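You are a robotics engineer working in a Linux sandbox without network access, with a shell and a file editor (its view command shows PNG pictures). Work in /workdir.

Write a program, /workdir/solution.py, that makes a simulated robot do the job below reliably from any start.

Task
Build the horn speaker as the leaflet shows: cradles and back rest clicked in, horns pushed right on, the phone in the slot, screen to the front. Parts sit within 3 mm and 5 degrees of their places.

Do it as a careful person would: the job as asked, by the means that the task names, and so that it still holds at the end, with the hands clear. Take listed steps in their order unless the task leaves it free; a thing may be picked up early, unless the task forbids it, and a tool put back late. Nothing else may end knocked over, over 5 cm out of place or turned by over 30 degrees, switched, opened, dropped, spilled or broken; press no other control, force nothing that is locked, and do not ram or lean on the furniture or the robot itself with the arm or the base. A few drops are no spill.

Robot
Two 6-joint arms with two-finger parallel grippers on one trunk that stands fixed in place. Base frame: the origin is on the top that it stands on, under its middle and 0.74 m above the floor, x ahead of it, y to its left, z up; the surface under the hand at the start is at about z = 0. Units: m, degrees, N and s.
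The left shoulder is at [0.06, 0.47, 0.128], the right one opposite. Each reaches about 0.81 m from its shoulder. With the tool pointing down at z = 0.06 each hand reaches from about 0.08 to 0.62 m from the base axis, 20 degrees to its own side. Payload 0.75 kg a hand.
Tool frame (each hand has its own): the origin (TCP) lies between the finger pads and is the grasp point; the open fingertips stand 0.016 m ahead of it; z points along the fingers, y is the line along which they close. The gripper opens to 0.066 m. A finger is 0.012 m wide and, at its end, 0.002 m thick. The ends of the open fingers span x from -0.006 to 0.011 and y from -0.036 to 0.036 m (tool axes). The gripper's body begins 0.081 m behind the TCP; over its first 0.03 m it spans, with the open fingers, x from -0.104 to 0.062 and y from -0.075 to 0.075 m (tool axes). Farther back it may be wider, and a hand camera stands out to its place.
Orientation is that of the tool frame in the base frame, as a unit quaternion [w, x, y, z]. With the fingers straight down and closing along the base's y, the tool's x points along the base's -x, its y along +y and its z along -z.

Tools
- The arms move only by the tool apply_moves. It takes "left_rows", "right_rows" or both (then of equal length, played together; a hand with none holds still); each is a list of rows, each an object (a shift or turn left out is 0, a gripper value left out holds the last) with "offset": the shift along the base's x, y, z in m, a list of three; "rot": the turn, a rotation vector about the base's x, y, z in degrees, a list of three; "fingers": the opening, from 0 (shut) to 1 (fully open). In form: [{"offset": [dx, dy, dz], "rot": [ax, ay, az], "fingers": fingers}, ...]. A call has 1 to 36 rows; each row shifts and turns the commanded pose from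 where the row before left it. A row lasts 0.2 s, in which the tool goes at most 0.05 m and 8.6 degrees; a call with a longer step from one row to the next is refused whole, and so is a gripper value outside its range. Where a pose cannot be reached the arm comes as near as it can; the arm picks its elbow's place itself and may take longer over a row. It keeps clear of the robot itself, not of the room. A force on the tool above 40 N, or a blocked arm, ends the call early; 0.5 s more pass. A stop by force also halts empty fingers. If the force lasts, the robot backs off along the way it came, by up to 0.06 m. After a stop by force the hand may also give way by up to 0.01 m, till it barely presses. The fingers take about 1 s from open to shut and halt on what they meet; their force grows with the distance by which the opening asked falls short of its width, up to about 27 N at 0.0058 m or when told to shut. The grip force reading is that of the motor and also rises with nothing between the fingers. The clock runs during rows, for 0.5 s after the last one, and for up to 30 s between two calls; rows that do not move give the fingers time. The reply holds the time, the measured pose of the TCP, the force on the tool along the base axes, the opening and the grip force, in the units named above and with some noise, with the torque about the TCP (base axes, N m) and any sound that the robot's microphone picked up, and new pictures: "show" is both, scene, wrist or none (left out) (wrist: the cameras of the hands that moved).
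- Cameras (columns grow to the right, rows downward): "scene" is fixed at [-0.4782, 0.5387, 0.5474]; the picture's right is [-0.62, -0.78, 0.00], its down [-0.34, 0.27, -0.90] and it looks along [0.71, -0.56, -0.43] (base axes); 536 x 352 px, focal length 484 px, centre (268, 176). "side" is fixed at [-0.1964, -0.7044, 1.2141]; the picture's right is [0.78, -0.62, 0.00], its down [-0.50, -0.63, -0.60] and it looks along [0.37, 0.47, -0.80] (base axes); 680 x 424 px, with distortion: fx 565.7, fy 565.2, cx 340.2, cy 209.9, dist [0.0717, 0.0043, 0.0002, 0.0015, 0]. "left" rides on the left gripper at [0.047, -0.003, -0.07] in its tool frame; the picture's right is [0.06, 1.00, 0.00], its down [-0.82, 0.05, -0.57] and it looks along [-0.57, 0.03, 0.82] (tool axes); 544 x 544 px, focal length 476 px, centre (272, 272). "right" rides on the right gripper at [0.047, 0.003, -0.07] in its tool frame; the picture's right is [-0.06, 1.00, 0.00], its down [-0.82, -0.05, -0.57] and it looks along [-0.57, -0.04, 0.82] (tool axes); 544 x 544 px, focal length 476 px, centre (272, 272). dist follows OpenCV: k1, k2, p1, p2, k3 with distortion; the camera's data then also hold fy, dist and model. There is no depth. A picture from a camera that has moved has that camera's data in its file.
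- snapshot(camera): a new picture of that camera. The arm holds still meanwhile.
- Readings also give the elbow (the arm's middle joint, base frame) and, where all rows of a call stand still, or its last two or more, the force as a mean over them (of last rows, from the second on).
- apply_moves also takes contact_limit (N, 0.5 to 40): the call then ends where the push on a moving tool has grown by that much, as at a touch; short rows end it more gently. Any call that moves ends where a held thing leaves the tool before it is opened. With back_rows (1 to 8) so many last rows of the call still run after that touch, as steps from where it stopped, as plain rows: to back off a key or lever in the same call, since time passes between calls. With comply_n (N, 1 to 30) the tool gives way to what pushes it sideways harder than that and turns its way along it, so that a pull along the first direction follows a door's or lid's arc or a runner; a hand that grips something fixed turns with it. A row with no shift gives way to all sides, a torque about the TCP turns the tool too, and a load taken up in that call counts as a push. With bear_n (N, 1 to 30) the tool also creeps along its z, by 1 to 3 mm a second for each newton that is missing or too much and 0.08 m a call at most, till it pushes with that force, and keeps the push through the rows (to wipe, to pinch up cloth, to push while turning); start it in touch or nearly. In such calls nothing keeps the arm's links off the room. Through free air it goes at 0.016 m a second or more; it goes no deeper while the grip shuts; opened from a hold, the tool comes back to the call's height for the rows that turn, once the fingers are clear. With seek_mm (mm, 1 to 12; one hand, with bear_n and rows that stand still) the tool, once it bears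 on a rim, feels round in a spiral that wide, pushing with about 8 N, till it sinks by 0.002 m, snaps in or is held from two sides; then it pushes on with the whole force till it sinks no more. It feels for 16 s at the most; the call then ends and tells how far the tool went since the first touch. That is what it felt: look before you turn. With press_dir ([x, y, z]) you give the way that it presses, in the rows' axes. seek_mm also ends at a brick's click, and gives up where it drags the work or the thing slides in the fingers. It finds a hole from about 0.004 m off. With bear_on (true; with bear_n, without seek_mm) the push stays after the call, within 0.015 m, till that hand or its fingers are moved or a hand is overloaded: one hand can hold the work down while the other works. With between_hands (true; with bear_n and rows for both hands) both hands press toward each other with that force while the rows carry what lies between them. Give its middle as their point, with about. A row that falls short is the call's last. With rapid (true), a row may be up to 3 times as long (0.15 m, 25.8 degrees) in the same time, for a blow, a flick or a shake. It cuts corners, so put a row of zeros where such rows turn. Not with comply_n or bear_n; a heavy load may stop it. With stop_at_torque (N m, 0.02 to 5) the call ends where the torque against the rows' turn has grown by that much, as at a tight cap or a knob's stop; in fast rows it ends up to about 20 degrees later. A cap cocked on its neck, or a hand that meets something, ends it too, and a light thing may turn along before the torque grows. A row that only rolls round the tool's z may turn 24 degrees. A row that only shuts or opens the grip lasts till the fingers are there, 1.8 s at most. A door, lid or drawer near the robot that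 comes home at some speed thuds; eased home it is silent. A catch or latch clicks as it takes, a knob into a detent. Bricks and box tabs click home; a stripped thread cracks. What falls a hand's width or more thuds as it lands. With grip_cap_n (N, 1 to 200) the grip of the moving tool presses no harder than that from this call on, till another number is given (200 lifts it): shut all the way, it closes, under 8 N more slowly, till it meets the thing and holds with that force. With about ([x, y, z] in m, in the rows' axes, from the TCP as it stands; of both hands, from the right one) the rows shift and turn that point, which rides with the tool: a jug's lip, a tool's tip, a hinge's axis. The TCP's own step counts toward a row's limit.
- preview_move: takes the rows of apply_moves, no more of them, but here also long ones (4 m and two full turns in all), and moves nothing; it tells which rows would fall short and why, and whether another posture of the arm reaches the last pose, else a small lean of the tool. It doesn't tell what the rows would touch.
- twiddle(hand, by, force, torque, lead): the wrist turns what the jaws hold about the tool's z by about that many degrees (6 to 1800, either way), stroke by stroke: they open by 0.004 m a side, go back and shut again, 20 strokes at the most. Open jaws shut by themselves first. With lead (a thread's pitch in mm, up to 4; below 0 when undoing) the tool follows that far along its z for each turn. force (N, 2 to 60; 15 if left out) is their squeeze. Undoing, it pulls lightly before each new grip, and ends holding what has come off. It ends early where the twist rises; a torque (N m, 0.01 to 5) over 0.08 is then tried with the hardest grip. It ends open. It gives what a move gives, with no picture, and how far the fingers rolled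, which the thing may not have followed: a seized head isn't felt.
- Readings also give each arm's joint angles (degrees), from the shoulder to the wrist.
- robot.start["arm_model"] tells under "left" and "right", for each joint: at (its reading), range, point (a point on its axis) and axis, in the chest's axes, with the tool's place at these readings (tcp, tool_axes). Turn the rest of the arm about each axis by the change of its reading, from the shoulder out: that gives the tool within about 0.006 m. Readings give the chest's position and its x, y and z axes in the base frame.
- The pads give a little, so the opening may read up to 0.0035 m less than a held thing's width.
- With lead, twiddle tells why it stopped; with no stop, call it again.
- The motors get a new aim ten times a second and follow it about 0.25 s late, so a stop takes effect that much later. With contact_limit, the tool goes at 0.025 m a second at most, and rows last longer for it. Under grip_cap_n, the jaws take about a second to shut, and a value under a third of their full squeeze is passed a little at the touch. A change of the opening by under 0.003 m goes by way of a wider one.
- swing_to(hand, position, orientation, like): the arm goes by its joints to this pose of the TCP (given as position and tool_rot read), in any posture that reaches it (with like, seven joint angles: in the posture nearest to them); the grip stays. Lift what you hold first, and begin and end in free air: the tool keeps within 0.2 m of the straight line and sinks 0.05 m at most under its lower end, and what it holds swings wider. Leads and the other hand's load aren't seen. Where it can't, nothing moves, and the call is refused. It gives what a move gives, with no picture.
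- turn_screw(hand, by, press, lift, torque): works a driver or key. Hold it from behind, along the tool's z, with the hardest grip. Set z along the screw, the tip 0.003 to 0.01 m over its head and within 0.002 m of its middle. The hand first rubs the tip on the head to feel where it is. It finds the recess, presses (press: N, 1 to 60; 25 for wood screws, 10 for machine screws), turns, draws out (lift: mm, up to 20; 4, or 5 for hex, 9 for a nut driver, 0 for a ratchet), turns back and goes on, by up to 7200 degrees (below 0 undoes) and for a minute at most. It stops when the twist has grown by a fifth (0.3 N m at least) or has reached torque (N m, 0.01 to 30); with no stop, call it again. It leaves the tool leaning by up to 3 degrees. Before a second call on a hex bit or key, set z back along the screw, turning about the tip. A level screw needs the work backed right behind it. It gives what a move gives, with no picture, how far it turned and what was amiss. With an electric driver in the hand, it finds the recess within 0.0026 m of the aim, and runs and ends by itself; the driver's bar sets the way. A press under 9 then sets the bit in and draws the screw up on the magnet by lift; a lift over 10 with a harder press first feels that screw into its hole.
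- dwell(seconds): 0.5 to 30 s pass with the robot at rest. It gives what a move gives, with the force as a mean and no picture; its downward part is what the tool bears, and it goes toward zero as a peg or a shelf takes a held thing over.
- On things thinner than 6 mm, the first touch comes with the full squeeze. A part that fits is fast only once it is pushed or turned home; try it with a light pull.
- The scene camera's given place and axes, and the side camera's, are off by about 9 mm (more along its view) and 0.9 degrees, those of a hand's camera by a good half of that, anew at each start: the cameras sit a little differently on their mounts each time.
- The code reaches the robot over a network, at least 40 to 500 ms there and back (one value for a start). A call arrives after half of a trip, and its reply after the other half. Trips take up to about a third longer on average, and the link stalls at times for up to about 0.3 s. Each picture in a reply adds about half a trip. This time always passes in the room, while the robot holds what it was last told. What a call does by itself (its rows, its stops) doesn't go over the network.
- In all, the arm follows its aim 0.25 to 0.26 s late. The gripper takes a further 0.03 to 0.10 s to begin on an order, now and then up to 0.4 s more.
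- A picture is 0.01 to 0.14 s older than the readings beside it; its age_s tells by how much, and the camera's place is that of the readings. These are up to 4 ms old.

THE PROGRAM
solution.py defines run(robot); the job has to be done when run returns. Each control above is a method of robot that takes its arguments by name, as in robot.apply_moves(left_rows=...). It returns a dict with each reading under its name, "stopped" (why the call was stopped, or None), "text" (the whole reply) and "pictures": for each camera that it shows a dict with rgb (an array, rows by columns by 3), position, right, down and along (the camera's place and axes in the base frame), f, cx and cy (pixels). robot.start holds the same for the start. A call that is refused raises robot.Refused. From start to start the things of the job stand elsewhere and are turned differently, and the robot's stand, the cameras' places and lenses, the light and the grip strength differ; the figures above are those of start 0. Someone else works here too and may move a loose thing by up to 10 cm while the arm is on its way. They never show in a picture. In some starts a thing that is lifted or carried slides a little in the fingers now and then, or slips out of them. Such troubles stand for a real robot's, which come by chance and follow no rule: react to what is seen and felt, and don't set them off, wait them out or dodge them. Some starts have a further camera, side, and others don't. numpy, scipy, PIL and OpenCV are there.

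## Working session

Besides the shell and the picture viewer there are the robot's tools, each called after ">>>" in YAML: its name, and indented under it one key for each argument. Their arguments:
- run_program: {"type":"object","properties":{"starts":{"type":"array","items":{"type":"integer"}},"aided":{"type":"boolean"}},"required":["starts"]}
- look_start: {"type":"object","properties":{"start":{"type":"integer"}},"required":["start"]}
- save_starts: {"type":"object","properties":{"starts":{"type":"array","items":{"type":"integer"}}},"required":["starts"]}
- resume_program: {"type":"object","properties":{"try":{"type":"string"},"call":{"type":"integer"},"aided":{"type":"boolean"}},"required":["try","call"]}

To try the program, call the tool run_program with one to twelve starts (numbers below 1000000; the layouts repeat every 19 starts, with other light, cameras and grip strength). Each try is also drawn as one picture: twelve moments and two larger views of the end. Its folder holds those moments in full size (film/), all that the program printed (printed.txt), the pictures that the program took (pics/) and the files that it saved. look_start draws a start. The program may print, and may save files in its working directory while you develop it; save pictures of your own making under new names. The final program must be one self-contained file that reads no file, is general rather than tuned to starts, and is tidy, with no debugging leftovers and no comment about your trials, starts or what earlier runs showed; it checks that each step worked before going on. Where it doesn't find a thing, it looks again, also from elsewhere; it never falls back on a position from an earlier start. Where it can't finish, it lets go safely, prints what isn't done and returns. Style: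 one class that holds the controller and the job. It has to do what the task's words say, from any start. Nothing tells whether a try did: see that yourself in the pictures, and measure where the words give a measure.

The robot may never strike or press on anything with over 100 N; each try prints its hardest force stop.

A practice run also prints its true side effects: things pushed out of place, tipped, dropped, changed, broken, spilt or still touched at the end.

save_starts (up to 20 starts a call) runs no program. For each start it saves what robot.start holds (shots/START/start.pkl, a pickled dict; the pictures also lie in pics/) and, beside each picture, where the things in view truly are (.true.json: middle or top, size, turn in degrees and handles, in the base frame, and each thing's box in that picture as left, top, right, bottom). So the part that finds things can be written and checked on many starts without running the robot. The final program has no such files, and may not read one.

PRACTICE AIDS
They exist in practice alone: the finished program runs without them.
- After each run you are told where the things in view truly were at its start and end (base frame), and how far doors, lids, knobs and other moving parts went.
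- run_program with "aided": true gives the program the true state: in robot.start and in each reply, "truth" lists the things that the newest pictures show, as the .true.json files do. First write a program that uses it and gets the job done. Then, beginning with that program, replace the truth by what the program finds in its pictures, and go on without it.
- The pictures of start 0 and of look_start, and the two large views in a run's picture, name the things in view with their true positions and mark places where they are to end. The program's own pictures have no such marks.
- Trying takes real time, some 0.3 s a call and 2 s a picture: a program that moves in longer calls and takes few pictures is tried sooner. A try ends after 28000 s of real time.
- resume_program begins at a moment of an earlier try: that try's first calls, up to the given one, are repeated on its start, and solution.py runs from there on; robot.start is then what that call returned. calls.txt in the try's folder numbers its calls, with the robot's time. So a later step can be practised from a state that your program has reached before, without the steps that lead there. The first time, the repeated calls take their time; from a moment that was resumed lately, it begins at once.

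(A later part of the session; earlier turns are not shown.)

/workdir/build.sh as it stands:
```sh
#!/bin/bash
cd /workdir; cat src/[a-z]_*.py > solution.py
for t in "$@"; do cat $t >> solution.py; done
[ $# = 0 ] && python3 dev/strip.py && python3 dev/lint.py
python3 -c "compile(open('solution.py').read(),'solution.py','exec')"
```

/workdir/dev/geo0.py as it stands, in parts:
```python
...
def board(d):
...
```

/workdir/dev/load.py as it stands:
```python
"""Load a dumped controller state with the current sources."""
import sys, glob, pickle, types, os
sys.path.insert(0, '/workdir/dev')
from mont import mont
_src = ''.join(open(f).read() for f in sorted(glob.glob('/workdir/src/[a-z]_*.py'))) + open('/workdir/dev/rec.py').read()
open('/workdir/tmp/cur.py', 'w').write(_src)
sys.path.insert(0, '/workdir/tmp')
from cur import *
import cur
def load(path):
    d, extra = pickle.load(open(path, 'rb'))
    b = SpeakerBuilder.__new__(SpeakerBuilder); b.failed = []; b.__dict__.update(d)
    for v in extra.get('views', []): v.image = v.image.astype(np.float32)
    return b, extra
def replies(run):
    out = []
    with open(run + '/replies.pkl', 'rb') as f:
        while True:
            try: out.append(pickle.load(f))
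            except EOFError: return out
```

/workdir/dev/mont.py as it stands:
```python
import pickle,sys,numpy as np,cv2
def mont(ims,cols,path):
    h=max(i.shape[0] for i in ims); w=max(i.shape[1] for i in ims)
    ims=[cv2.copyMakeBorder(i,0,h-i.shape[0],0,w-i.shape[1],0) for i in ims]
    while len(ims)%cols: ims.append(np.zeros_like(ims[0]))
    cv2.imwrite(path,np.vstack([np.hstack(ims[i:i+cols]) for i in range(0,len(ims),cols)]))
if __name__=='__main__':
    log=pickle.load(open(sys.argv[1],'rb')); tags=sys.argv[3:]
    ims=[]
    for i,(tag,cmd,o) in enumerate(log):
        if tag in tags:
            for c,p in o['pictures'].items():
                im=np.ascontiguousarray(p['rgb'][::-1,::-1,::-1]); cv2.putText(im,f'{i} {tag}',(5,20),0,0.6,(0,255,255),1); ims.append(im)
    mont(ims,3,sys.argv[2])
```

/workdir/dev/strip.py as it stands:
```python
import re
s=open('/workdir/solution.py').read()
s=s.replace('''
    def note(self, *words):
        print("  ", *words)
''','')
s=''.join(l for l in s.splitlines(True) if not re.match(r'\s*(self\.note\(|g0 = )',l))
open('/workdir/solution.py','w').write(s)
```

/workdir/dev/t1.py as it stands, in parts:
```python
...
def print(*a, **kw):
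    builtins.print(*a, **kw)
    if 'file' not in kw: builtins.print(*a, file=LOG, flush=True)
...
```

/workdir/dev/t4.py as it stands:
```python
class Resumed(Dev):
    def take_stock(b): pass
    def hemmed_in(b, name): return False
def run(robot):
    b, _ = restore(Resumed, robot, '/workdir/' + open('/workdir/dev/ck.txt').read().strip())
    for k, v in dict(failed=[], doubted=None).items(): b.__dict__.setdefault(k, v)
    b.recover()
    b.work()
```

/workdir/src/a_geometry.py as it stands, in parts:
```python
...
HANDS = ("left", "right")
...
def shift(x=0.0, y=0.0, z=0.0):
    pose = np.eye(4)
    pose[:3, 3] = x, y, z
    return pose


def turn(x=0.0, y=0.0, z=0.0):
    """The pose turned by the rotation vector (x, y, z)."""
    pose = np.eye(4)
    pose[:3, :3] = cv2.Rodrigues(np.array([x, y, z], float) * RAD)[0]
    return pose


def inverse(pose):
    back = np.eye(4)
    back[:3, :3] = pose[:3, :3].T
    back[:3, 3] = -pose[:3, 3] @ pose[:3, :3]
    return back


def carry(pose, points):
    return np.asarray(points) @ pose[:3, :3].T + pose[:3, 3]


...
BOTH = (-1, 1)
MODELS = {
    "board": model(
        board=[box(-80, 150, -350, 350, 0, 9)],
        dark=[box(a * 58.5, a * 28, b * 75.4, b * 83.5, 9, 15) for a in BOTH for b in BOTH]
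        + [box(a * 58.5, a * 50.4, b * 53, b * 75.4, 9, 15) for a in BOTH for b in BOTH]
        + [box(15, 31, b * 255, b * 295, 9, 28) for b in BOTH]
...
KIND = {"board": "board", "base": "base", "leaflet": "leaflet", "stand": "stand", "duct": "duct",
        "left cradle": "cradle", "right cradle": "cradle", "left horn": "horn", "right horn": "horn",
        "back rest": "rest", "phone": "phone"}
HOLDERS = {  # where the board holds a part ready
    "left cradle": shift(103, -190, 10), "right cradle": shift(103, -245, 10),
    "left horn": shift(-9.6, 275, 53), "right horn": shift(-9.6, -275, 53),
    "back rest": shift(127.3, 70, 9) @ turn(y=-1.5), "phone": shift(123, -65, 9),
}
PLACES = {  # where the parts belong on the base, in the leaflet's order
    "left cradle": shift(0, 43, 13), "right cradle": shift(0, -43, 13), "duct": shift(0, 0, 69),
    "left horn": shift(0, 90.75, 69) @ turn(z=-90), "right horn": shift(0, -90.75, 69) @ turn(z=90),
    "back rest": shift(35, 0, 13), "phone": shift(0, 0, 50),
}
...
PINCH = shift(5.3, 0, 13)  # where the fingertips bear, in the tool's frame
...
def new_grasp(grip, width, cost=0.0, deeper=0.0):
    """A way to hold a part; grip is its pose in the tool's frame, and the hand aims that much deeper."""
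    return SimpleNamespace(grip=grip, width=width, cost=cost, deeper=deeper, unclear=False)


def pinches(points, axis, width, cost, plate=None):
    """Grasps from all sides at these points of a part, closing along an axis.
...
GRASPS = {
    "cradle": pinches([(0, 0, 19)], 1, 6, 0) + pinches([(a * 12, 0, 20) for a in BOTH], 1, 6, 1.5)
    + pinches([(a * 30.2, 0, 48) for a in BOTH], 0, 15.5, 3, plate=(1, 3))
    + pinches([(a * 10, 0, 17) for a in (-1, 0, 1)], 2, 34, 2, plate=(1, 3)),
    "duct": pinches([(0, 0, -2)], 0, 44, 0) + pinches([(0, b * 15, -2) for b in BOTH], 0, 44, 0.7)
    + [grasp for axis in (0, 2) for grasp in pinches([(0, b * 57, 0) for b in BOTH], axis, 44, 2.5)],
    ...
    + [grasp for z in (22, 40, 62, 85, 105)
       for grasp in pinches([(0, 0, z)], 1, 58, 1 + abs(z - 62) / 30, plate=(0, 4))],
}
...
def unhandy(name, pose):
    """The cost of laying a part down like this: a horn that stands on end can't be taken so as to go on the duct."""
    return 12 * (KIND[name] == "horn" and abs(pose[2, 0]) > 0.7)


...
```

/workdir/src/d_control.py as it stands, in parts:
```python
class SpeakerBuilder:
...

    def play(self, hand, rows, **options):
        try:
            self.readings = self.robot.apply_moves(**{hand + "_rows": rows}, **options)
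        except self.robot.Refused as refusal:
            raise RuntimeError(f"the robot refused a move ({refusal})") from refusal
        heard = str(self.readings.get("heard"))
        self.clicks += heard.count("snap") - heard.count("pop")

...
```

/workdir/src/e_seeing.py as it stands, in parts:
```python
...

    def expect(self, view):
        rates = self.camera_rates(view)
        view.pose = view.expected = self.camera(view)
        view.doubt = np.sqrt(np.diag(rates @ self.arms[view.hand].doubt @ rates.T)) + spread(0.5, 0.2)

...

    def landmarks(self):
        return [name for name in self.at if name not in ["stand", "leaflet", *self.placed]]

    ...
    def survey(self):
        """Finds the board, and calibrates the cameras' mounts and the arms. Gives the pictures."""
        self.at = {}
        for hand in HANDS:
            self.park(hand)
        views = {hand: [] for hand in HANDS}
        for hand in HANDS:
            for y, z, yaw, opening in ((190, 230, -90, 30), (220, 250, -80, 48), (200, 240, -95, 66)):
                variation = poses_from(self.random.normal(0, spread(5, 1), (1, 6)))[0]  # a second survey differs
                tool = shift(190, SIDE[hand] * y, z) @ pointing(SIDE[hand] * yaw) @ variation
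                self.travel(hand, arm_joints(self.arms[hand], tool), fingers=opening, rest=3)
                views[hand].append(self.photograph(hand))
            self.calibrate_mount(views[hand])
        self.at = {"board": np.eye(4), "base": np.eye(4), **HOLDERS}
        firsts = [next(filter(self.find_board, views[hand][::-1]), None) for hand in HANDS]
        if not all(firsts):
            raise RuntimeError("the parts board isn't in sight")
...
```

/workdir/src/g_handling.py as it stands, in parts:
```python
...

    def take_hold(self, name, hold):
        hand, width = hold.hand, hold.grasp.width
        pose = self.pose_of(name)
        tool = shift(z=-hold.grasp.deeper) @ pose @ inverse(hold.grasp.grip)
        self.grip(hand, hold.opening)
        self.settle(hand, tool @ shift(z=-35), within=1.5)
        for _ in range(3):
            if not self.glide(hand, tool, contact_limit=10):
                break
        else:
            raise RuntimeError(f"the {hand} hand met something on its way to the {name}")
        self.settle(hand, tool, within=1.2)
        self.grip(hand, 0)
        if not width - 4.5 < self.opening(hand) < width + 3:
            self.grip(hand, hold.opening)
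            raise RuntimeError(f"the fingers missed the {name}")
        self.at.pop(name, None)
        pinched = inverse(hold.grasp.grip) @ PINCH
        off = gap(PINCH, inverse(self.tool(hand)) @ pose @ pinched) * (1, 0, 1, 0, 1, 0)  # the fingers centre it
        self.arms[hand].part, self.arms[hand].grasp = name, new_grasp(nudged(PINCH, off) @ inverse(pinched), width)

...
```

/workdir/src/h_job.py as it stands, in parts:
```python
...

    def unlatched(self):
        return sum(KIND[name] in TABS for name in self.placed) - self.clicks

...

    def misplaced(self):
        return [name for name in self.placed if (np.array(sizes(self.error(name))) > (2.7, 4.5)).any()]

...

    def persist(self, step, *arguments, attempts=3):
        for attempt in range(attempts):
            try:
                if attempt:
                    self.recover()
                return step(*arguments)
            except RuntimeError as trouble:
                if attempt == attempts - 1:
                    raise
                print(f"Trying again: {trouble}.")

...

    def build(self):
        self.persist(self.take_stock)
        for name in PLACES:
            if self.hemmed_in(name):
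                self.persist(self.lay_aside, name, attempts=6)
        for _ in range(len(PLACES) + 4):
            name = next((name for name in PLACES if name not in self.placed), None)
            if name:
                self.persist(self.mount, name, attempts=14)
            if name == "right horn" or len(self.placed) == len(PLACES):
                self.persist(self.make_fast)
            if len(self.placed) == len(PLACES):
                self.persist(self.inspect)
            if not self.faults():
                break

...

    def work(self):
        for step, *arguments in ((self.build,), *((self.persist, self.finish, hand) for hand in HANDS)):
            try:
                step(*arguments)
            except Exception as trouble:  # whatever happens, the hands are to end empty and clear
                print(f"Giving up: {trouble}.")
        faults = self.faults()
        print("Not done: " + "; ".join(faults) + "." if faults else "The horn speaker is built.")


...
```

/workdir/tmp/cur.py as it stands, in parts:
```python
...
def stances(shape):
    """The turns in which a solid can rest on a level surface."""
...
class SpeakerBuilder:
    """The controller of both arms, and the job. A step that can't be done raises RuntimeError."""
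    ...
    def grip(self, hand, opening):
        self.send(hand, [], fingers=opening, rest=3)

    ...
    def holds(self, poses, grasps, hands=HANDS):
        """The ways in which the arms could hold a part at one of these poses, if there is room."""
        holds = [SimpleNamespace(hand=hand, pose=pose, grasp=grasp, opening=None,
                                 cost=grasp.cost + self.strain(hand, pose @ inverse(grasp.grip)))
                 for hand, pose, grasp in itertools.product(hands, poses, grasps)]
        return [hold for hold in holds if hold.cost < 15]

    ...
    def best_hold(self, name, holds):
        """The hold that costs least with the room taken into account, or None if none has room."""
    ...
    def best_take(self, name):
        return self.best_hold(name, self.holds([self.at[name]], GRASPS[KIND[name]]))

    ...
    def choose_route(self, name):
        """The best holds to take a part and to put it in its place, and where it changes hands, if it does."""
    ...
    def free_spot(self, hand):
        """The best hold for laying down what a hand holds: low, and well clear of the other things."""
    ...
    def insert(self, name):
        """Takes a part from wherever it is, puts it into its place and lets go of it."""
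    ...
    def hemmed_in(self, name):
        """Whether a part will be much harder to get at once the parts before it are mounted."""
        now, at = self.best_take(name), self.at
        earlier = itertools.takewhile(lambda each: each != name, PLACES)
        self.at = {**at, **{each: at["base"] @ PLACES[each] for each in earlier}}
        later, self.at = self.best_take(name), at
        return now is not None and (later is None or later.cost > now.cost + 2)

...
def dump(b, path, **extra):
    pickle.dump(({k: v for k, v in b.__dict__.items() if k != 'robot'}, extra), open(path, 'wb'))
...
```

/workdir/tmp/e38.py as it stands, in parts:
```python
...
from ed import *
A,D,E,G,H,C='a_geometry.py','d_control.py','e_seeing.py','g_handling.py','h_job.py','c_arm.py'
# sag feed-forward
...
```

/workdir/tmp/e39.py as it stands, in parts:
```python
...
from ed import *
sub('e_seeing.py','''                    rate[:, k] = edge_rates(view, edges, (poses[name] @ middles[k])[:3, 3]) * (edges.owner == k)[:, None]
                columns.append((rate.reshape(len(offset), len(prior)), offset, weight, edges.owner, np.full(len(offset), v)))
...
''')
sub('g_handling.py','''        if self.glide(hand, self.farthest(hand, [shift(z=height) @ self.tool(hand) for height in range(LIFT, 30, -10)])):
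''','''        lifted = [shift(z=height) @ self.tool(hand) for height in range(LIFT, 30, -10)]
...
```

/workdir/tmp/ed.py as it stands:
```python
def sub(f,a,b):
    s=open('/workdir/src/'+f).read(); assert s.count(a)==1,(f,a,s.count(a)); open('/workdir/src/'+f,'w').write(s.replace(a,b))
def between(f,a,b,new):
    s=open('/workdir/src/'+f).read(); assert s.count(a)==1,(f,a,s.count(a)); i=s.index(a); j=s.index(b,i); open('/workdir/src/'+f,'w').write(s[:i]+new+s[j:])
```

```bash
cd /workdir && cat > tmp/drop.py <<'EOF'
"""Sample fallen poses of parts in my own model of the board."""
import sys; sys.path.insert(0,'/workdir/dev')
from load import *
import mujoco
def xml(static,kind):
    A=[];G=[]
    def mesh(c):
        A.append('<mesh name="m%d" vertex="%s"/>'%(len(A),' '.join('%.5f'%x for x in (c/1000).ravel()))); return 'm%d'%(len(A)-1)
    def solids(k): return [s for s in MODELS[k].solids if np.ptp(s.corners,axis=0).min()>1.2]
    for name,pose in static.items():
        if name=='stand': continue
        for s in solids(KIND[name]): G.append('<geom type="mesh" mesh="%s"/>'%mesh(carry(pose,s.corners)))
    B=''.join('<geom type="mesh" mesh="%s" density="600"/>'%mesh(s.corners) for s in solids(kind))
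    return '<mujoco><option timestep="0.0005"/><default><geom friction="0.5" solref="0.004 1"/></default><asset>%s</asset><worldbody><geom type="plane" size="2 2 .1"/>%s<body><freejoint/>%s</body></worldbody></mujoco>'%(''.join(A),''.join(G),B)
def fall(m,pose,vel=None):
    d=mujoco.MjData(m); d.qpos[:3]=pose[:3,3]/1000; d.qpos[3:]=np.roll(Rotation.from_matrix(pose[:3,:3]).as_quat(),1)
    mujoco.mj_forward(m,d)
    if any(c.dist<-0.001 for c in d.contact): return None
    if vel is not None: d.qvel[:]=vel
    mujoco.mj_step(m,d,4000)
    p=shift(*1000*d.qpos[:3]); p[:3,:3]=Rotation.from_quat(np.roll(d.qpos[3:],-1)).as_matrix(); return p
def stage(b,name,start=False):
    at={k:b.at[k] for k in ('board','base','stand','leaflet')}; at.update(HOLDERS)
    if not start:
        for n in PLACES:
            if n==name: break
            at[n]=PLACES[n]
    at.pop(name,None); return at
if __name__=='__main__':
    rng=np.random.default_rng(1); out={}
    for tag,run in (('p','042_start6'),('m','042_start8')):
        b,_=load(glob.glob(f'runs/{run}/ck_01*')[0])
        at=stage(b,'back rest',True); m=mujoco.MjModel.from_xml_string(xml(at,'rest')); L=[]
        while len(L)<40:
            r,a=rng.uniform(20,80),rng.uniform(0,2*np.pi)
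            p=fall(m,shift(127+r*np.cos(a),70+r*np.sin(a),11)@turn(z=rng.uniform(-180,180))@turn(*rng.normal(0,1,3)))
            if p is not None and carry(p,(0,0,63))[0]<170: L.append(p)
        out[tag,'start']=L
        for name in ('left cradle','right cradle','back rest','phone','left horn'):
            at=stage(b,name); m=mujoco.MjModel.from_xml_string(xml(at,KIND[name])); L=[]
            while len(L)<20:
                u=rng.uniform(0,1)**1.5; a=HOLDERS[name][:3,3]+(0,0,65); z=PLACES[name][:3,3]+(0,0,70)
                if 'horn' in name: z=z+(0,110,0)
                p=shift(*a+(z-a)*u+rng.normal(0,6,3))@turn(z=-90*u*('horn' in name))@turn(*rng.normal(0,8,3))
                p=fall(m,p,np.r_[(z-a)/np.linalg.norm(z-a)*0.1,rng.normal(0,1,3)])
                if p is not None: L.append(p)
            out[tag,name]=L
    pickle.dump(out,open('tmp/drops.pkl','wb'))
    for p in out['p','start'][:12]: print(carry(p,(0,0,63)).round(),p[2,:3].round(2))
EOF
time python3 tmp/drop.py
cat > tmp/cover.py <<'EOF'
import sys; sys.path.insert(0,'/workdir/tmp')
from drop import *
from multiprocessing import Pool
D=pickle.load(open('tmp/drops.pkl','rb'))
B={tag:load(glob.glob(f'runs/{run}/ck_01*')[0])[0] for tag,run in (('p','042_start6'),('m','042_start8'))}
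def one(a):
    tag,key,i=a; b=B[tag]; name='back rest' if key=='start' else key
    b.at=stage(b,name,key=='start'); b.at[name]=D[tag,key][i]
    h=b.best_take(name); return h and h.cost
if __name__=='__main__':
  with Pool(2) as P:
    for (tag,key),L in D.items():
        if sys.argv[1:] and key not in sys.argv[1:]: continue
        c=P.map(one,[(tag,key,i) for i in range(len(L))]); kind='rest' if key=='start' else KIND[key]
        print(tag,key,'none %d/%d'%(sum(x is None for x in c),len(c)),'>8:',sum(x is not None and x>8 for x in c),flush=True)
        for i,x in enumerate(c):
            if x is None: print('     ',i,carry(L[i],MODELS[kind].middle).round(),L[i][2,:3].round(2))
EOF
time python3 tmp/cover.py
```

```text
[159. 126.  10.] [-0.96  0.28  0.01]
[ 9. 89. 35.] [ 0.94 -0.03  0.35]
[130.  65.  46.] [ 1. -0. -0.]
[125. 100.  72.] [0.05 0.   1.  ]
[ 68. -23.  34.] [ 0.93 -0.    0.36]
[130. 116.  29.] [0.58 0.82 0.  ]
[112.   8.  17.] [-0.99  0.05  0.11]
[101.  -3.  72.] [ 0.16 -0.    0.99]
[147.  10.  22.] [0.99 0.   0.16]
[137.  45.  47.] [ 0.92  0.   -0.4 ]
[91. 74. 28.] [0.97 0.   0.25]
[75. 44. 28.] [0.97 0.   0.25]
p start none 3/40 >8: 2
      15 [87. 75. 31.] [-0.96 -0.3   0.  ]
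      23 [125. 110.  21.] [0.58 0.82 0.  ]
      36 [165. 140.  22.] [-0.96  0.27 -0.  ]
p left cradle none 0/20 >8: 1
p right cradle none 0/20 >8: 1
p back rest none 0/20 >8: 1
p phone none 3/20 >8: 0
      3 [89. 47. 32.] [-0.84 -0.54  0.07]
      6 [91. 56. 29.] [-0.81 -0.59  0.  ]
      12 [74. 57. 20.] [ 0.98 -0.21 -0.02]
p left horn none 0/20 >8: 0
m start none 1/40 >8: 2
      35 [160.  49.  26.] [-0.38 -0.92 -0.  ]
m left cradle none 0/20 >8: 1
m right cradle none 0/20 >8: 0
m back rest none 1/20 >8: 3
      3 [164.  12.  26.] [-0.82  0.58 -0.  ]
m phone none 1/20 >8: 0
      7 [88. 53. 13.] [-1. -0.  0.]
m left horn none 0/20 >8: 0
real	0m17.453s
user	0m17.841s
sys	0m0.096s

real	3m34.861s
user	6m42.647s
sys	0m0.173s
```

```bash
cd /workdir && python3 - <<'EOF'
import sys; sys.path.insert(0,'/workdir/tmp')
from ed import *
between('a_geometry.py','''    "rest": pinches([(0, 0, 60)''','''}


def slant''','''    "rest": pinches([(0, 0, 60), (0, 0, 121)], 0, 6, 2.5)
    + [grasp for z in (26, 40, 52, 65, 80, 95, 112)
       for grasp in pinches([(0, 0, z)], 1, 44, abs(z - 65) / 30, plate=(0, 3))]
    + pinches([(0, b * 14, z) for b in BOTH for z in (25, 55, 85)], 0, 6, 5)
    + pinches([(-19, 0, 108)], 1, 29.6, 6) + pinches([(-21, 0, 108)], 2, 12.3, 6),
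    "phone": pinches([(0, 0, 98)], 0, 8, 0) + pinches([(0, 0, 55)], 0, 8, 2)
    + [grasp for z in (22, 40, 62, 85, 105)
       for grasp in pinches([(0, 0, z)], 1, 58, 1 + abs(z - 62) / 30, plate=(0, 4))]
    + pinches([(0, b * 19, z) for b in BOTH for z in (25, 62, 100)], 0, 8, 5),
''')
EOF
time python3 tmp/cover.py start "back rest" phone
```

```text
p start none 0/40 >8: 1
p back rest none 0/20 >8: 0
p phone none 3/20 >8: 0
      3 [89. 47. 32.] [-0.84 -0.54  0.07]
      6 [91. 56. 29.] [-0.81 -0.59  0.  ]
      12 [74. 57. 20.] [ 0.98 -0.21 -0.02]
m start none 0/40 >8: 1
m back rest none 0/20 >8: 2
m phone none 1/20 >8: 0
      7 [88. 53. 13.] [-1. -0.  0.]
real	3m11.396s
user	5m52.396s
sys	0m0.263s
```

```bash
cd /workdir && python3 - <<'EOF'
import sys; sys.path.insert(0,'/workdir/tmp')
from ed import *
sub('a_geometry.py','''plate=(0, 4))]
    + pinches([(0, b * 19, z) for b in BOTH for z in (25, 62, 100)], 0, 8, 5),''','''plate=(0, 4))],''')
EOF
cat > tmp/route.py <<'EOF'
import sys; sys.path.insert(0,'/workdir/tmp')
from drop import *
from multiprocessing import Pool
D=pickle.load(open('tmp/drops.pkl','rb'))
def desc(h): return h and '%s%.1f@%s'%(h.hand[0],h.cost,','.join('%d'%x for x in carry(inverse(h.grasp.grip), PINCH[:3, 3]).round()))
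def aside(b,name,log):
    takes, rests = b.holds([b.at[name]], GRASPS[KIND[name]]), stances(MODELS[KIND[name]])
    for take in takes: take.cost += min(slant(rest @ take.grasp.grip[2, :3]) + unhandy(name, rest) for rest in rests)
    take=b.best_hold(name,takes); log.append('aside:%s'%desc(take))
    if not take: return False
    b.at.pop(name); a=b.arms[take.hand]; a.part=name; a.grasp=new_grasp(take.grasp.grip,take.grasp.width)
    h=b.free_spot(take.hand); a.part=None
    if h is None: log.append('NOSPOT'); return False
    b.at[name]=shift(z=-2)@h.pose; log.append('-> %s %s'%(h.pose[:3,3].round(),h.pose[2,:3].round(1))); return True
def one(a):
    tag,key,i=a; name='back rest' if key in('start','real') else key; log=[]; t=time.time()
    if key=='real': b=load(glob.glob(f'runs/{i}/ck_01*')[0])[0]
    else:
        b=load(glob.glob('runs/%s/ck_01*'%{'p':'042_start6','m':'042_start8'}[tag])[0])[0]
        b.at=stage(b,name,key=='start'); b.at[name]=D[tag,key][i]
    if key in('start','real'):
        if b.hemmed_in(name): aside(b,name,log)
        b.at={**stage(b,name),name:b.at[name]}
    for k in range(3):
        r=b.choose_route(name)
        if r: log.append('route %s %s'%(desc(r[0]),desc(r[1]))); break
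        if not aside(b,name,log): break
    else: log.append('FAIL')
    return '%s %s %s %s %.0fs'%(tag,key,i,' '.join(log),time.time()-t)
if __name__=='__main__':
  J=[('r','real',r) for r in '036_start39 037_start59 036_start54 036_start56 042_start53 033_start32 037_start69 042_start6 042_start8'.split()]
  J+=[('p','start',i) for i in (15,23,36,0,1,2,3,4,5,6,7,8,9)]+[('m','start',i) for i in (35,0,1,2,3,4,5,6,7,8)]
  with Pool(2) as P:
    for s in P.imap(one,J): print(s,flush=True)
EOF
time python3 tmp/route.py
```

```text
r real 036_start39 aside:r2.2@0,0,80 -> [-130. -279.    5.] [1.  0.  0.2] route r0.4@0,0,65 l1.3@0,0,95 21s
r real 037_start59 route r1.7@0,0,52 l1.4@0,0,95 10s
r real 036_start54 route l1.3@0,0,40 r2.3@0,0,95 8s
r real 036_start56 route l2.0@0,0,40 r2.3@0,0,95 12s
r real 042_start53 route l0.1@0,0,65 r1.4@0,0,95 10s
r real 033_start32 aside:l2.9@0,0,40 -> [-130.  233.   31.] [1. 0. 0.] route l0.0@0,0,65 r2.3@0,0,95 14s
r real 037_start69 route l1.6@0,0,95 l1.4@0,0,95 12s
r real 042_start6 route l1.3@0,0,95 l1.4@0,0,95 12s
r real 042_start8 route l1.5@0,0,95 l1.8@0,0,95 13s
p start 15 route r7.7@-19,0,108 l1.4@0,0,95 13s
p start 23 route l9.8@0,14,25 r2.3@0,0,95 18s
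p start 36 route l6.2@-21,0,108 r2.3@0,0,95 12s
p start 0 route l6.3@-21,0,108 r2.3@0,0,95 16s
p start 1 aside:l0.5@0,0,65 -> [-130.  106.    5.] [1.  0.  0.2] route l0.1@0,0,65 r2.3@0,0,95 17s
p start 2 route l6.4@0,0,65 l2.8@0,0,65 9s
p start 3 route l1.2@0,0,95 l1.5@0,0,95 10s
p start 4 aside:l0.9@0,0,65 -> [-130.  234.    5.] [1.  0.  0.2] route l0.1@0,0,65 r2.3@0,0,95 20s
p start 5 route r9.1@0,14,25 l1.4@0,0,95 14s
p start 6 route l2.6@0,0,95 r3.1@0,0,121 10s
p start 7 route l1.4@0,0,95 l1.5@0,0,95 8s
p start 8 route l1.7@0,0,65 r2.3@0,0,95 10s
p start 9 route l1.0@0,0,40 r2.4@0,0,95 10s
m start 35 route l6.5@0,-14,85 r1.9@0,0,112 10s
m start 0 route l0.4@0,0,65 r2.9@0,0,95 13s
m start 1 route l6.3@-21,0,108 r1.3@0,0,95 14s
m start 2 route l11.3@0,-14,25 r2.4@0,0,65 25s
m start 3 route l0.5@0,0,65 r1.3@0,0,95 9s
m start 4 route l8.9@0,-14,55 r1.3@0,0,95 12s
m start 5 aside:l0.7@0,0,80 -> [-130.  151.    5.] [1.  0.  0.2] route l0.0@0,0,65 r1.3@0,0,95 14s
m start 6 aside:r0.2@0,0,65 -> [-130. -151.    5.] [1.  0.  0.2] route r0.0@0,0,65 l1.8@0,0,95 13s
m start 7 route l1.7@0,0,112 r2.6@0,0,121 12s
m start 8 route l0.7@0,0,52 r1.3@0,0,95 8s
real	3m26.976s
user	6m47.366s
sys	0m0.422s
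```

```bash
cd /workdir && cat > dev/t5.py <<'EOF'
def best_first(b, poses, grasps, hands=HANDS):
    hs = SpeakerBuilder.holds(b, poses, grasps, hands)
    if grasps is GRASPS['rest'] and 'back rest' in b.at and poses[0] is b.at['back rest']:
        hs = [h for h in hs if abs(h.grasp.width - 12.3) < .1]
    return hs
Resumed.holds = best_first
EOF
./build.sh dev/rec.py dev/t1.py dev/t4.py dev/t5.py; ls runs/042_start8/ck_*back_rest* | head -1 > dev/ck.txt; cat dev/ck.txt; grep "checkpoint.*back_rest" runs/042_start8/notes.txt
```

```text
runs/042_start8/ck_07_back_rest.pkl
   ==== checkpoint 07_back_rest call 229 t 582
```

>>> resume_program:
  try: "042_start8"
  call: 229

```text
start 8: the program ran to its end; ended at 1344 s after 180 calls; force stops 0; side effects: none; picture: runs/043_start8/film.png
truly, at the start (base frame, m): grey sound duct middle [0.261, 0.24, 0.035], turned -90.0 degrees; orange horn middle [0.17, 0.23, 0.053], turned -90.0 degrees; orange horn middle [0.171, -0.32, 0.053], turned -90.0 degrees; teal phone middle [0.303, -0.11, 0.071], turned -90.0 degrees; notched cradle middle [0.283, -0.235, 0.04], turned -90.0 degrees; notched cradle middle [0.283, -0.29, 0.04], turned -90.0 degrees; padded back rest middle [0.293, 0.025, 0.073], turned -90.0 degrees; speaker parts board middle [0.215, -0.045, 0.022], turned -90.0 degrees; speaker leaflet middle [0.48, -0.022, 0.133], turned -95.0 degrees; slotted speaker base middle [0.18, -0.045, 0.015], turned -90.0 degrees
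truly, at the end (base frame, m): grey sound duct middle [0.18, -0.045, 0.069], turned -90.0 degrees; orange horn middle [0.179, 0.047, 0.067], turned 180.0 degrees; orange horn middle [0.181, -0.136, 0.068], turned 0.0 degrees; teal phone middle [0.303, -0.11, 0.071], turned -90.0 degrees; notched cradle middle [0.18, -0.002, 0.043], turned -90.0 degrees; notched cradle middle [0.18, -0.088, 0.043], turned -90.0 degrees; padded back rest middle [0.292, 0.025, 0.073], turned -90.0 degrees; slotted speaker base middle [0.18, -0.045, 0.015], turned -90.0 degrees; speaker parts board middle [0.215, -0.045, 0.022], turned -90.0 degrees; speaker leaflet middle [0.48, -0.022, 0.133], turned -95.0 degrees
Trying again: the back rest can't be got hold of as it lies.
Trying again: the back rest can't be got hold of as it lies.
Trying again: the back rest can't be got hold of as it lies.
Trying again: the back rest can't be got hold of as it lies.
Trying again: the back rest can't be got hold of as it lies.
Trying again: the back rest can't be got hold of as it lies.
Trying again: the back rest can't be got hold of as it lies.
Trying again: the back rest can't be got hold of as it lies.
Trying again: the back rest can't be got hold of as it lies.
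Trying again: the back rest can't be got hold of as it lies.
Trying again: the back rest can't be got hold of as it lies.
Trying again: the back rest can't be got hold of as it lies.
Trying again: the back rest can't be got hold of as it lies.
Giving up: the back rest can't be got hold of as it lies.
Not done: the back rest isn't mounted; the phone isn't mounted.
```

```bash
cd /workdir && sed -i 's/12\.3/29.6/' dev/t5.py && ./build.sh dev/rec.py dev/t1.py dev/t4.py dev/t5.py
```

```text
(no output)
```

>>> resume_program:
  try: "042_start8"
  call: 229

```text
start 8: the program ran to its end; ended at 967 s after 150 calls; force stops 0; side effects: none; picture: runs/044_start8/film.png
truly, at the start (base frame, m): grey sound duct middle [0.261, 0.24, 0.035], turned -90.0 degrees; orange horn middle [0.17, 0.23, 0.053], turned -90.0 degrees; orange horn middle [0.171, -0.32, 0.053], turned -90.0 degrees; teal phone middle [0.303, -0.11, 0.071], turned -90.0 degrees; notched cradle middle [0.283, -0.235, 0.04], turned -90.0 degrees; notched cradle middle [0.283, -0.29, 0.04], turned -90.0 degrees; padded back rest middle [0.293, 0.025, 0.073], turned -90.0 degrees; speaker parts board middle [0.215, -0.045, 0.022], turned -90.0 degrees; speaker leaflet middle [0.48, -0.022, 0.133], turned -95.0 degrees; slotted speaker base middle [0.18, -0.045, 0.015], turned -90.0 degrees
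truly, at the end (base frame, m): grey sound duct middle [0.18, -0.046, 0.069], turned -90.0 degrees; orange horn middle [0.179, 0.046, 0.068], turned 180.0 degrees; orange horn middle [0.181, -0.136, 0.068], turned 0.0 degrees; teal phone middle [0.18, -0.046, 0.112], turned -90.0 degrees; notched cradle middle [0.18, -0.003, 0.043], turned -90.0 degrees; notched cradle middle [0.18, -0.089, 0.043], turned -90.0 degrees; padded back rest middle [0.202, -0.046, 0.076], turned -90.0 degrees; slotted speaker base middle [0.18, -0.046, 0.015], turned -90.0 degrees; speaker parts board middle [0.215, -0.045, 0.022], turned -90.0 degrees; speaker leaflet middle [0.48, -0.022, 0.133], turned -95.0 degrees
The horn speaker is built.
```

```bash
cd /workdir && head -8 runs/044_start8/notes.txt | cut -c1-170; cp -r src tmp/src_bak11; ./build.sh; grep -n "#" solution.py | grep -v "# -----" | cut -c1-200 | sed 's/^\([0-9]*\):.*# /\1: /' ; grep -n "print\|open(\|import" solution.py
```

```text
   ==== checkpoint 08_back_rest call 230 t 584
   back rest left right cost 8.0 1.9 [-19.   0. 108.] [ 0.5   0.   -0.87] 49.6 [ 0.  0. 95.] [-0.34  0.   -0.94] 64.0
   pick 0.79 179 [ 0.25 -0.35 -0.04 -0.1   0.04  0.04]
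   meet 0.72 218 [ 2.47 -0.53  5.86 -0.81 -0.48 -0.03]
   present 0.77 436 [-3.42 -0.28  3.57  0.11 -1.81  0.2 ] [0.81 0.89 0.89]
   above [-3.15 -0.23  3.76]
   touch [-4.73  1.6   0.72] [-0.2   0.18  0.81]
   touch [-3.34  0.07 -0.69] [-0.72 -0.43  0.88]
2101 lines
81: logarithms of brightness, red over green and green over blue, facing up, against the board's
89: from logarithms of red, green, blue
126: plywood is darker on its cut edges
214: with the margin that the robot keeps from itself
223: where the board holds a part ready
229: where the parts belong on the base, in the leaflet's order
235: turns that leave a part as it is
241: turns after which a part looks much as before
247: how far a part of the speaker may shift unseen
253: how far a part that lies or stands somewhere may be off
255: how far a part slides into its place
256: how far before that a part is held to be looked at, and how far aside; a horn needs room to swing
260: the axis along which a tab runs, and half its length
262: The phone's lens and earpiece: where they are, how far along the phone their ground lies, darker or lighter.
267: where the fingertips bear, in the tool's frame
269: how far a part may slide down in the fingers unnoticed
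270: how far a part is lifted before it is carried off
605: Joints: waist, upper arm from upright, bend of the elbow, forearm roll, wrist pitch, wrist roll.
608: how far a joint trails its aim
609: degrees for each N m
610: N mm a degree
613: What an arm may be off by: joint zeros, sag of the joints, place of the hand, place of the shoulder.
615: the board may slide
684: the robot's frame in the board's
685: poses of the things that no hand holds
686: where to look first for a lost part
687: the parts that have been put on the base
688: the part that has last been looked for again because it matched poorly
689: the hands and tool poses of the holds that have failed
690: how many tabs have been heard to click in, and not to pop out again
703: whether each joint's aim is known; the robot shifts it in contact
821: the aim is left on its way, as far along as the tool got
836: the shoulder's friction grows with its load
1037: the arm has crept since the picture was taken
1266: a second survey differs
1561: the fingers centre it
1816: a horn that is too low catches on the duct sooner than one that is too high
1822: the cradles may lean towards the horn at first
1874: a grasp that fails again and again is given up for another
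2094: whatever happens, the hands are to end empty and clear
10:import itertools
11:from contextlib import contextmanager
12:from types import SimpleNamespace
14:import cv2
15:import numpy as np
16:from scipy.spatial import ConvexHull
17:from scipy.spatial.transform import Rotation
2058:                print(f"Trying again: {trouble}.")
2095:                print(f"Giving up: {trouble}.")
2097:        print("Not done: " + "; ".join(faults) + "." if faults else "The horn speaker is built.")
```

```bash
cd /workdir && cat > tmp/e40.py <<'EOF'
import sys; sys.path.insert(0,'/workdir/tmp')
from ed import *
def doc(f,head,text): sub(f,head+'\n',head+'\n        """'+text+'"""\n')
sub('e_seeing.py','# a second survey differs','# new views if this is repeated')
doc('d_control.py' if 'def play(' in open('/workdir/src/d_control.py').read() else 'c_arm.py','    def play(self, hand, rows, **options):','Has the robot play rows, and keeps count of the tabs that are heard to click in or pop out.')
doc('g_handling.py','    def take_hold(self, name, hold):','Closes the fingers on a part, and checks by their opening that they have it.')
doc('h_job.py','    def unlatched(self):',"How many of the mounted parts' tabs aren't clicked in.")
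doc('h_job.py','    def misplaced(self):','The mounted parts that are too far from their places, with a margin for the error of measuring.')
doc('h_job.py','    def persist(self, step, *arguments, attempts=3):','Does a step, and after a mishap does it again from where things then are.')
doc('h_job.py','    def build(self):',"Mounts the parts in the leaflet's order, until an inspection finds nothing amiss.")
doc('h_job.py','    def work(self):','Does the job, clears the hands and tells how it went.')
doc('e_seeing.py','    def expect(self, view):',"Sets a view's pose, and the doubt about it, from what is known of the arm.")
doc('e_seeing.py','    def landmarks(self):','The things that stay put, by which a camera can be located.')
EOF
python3 tmp/e40.py && ./build.sh && cp solution.py tmp/final_a.py && rm -rf tmp/src_bak11 && cp -r src tmp/src_bak11
```

```text
2110 lines
```

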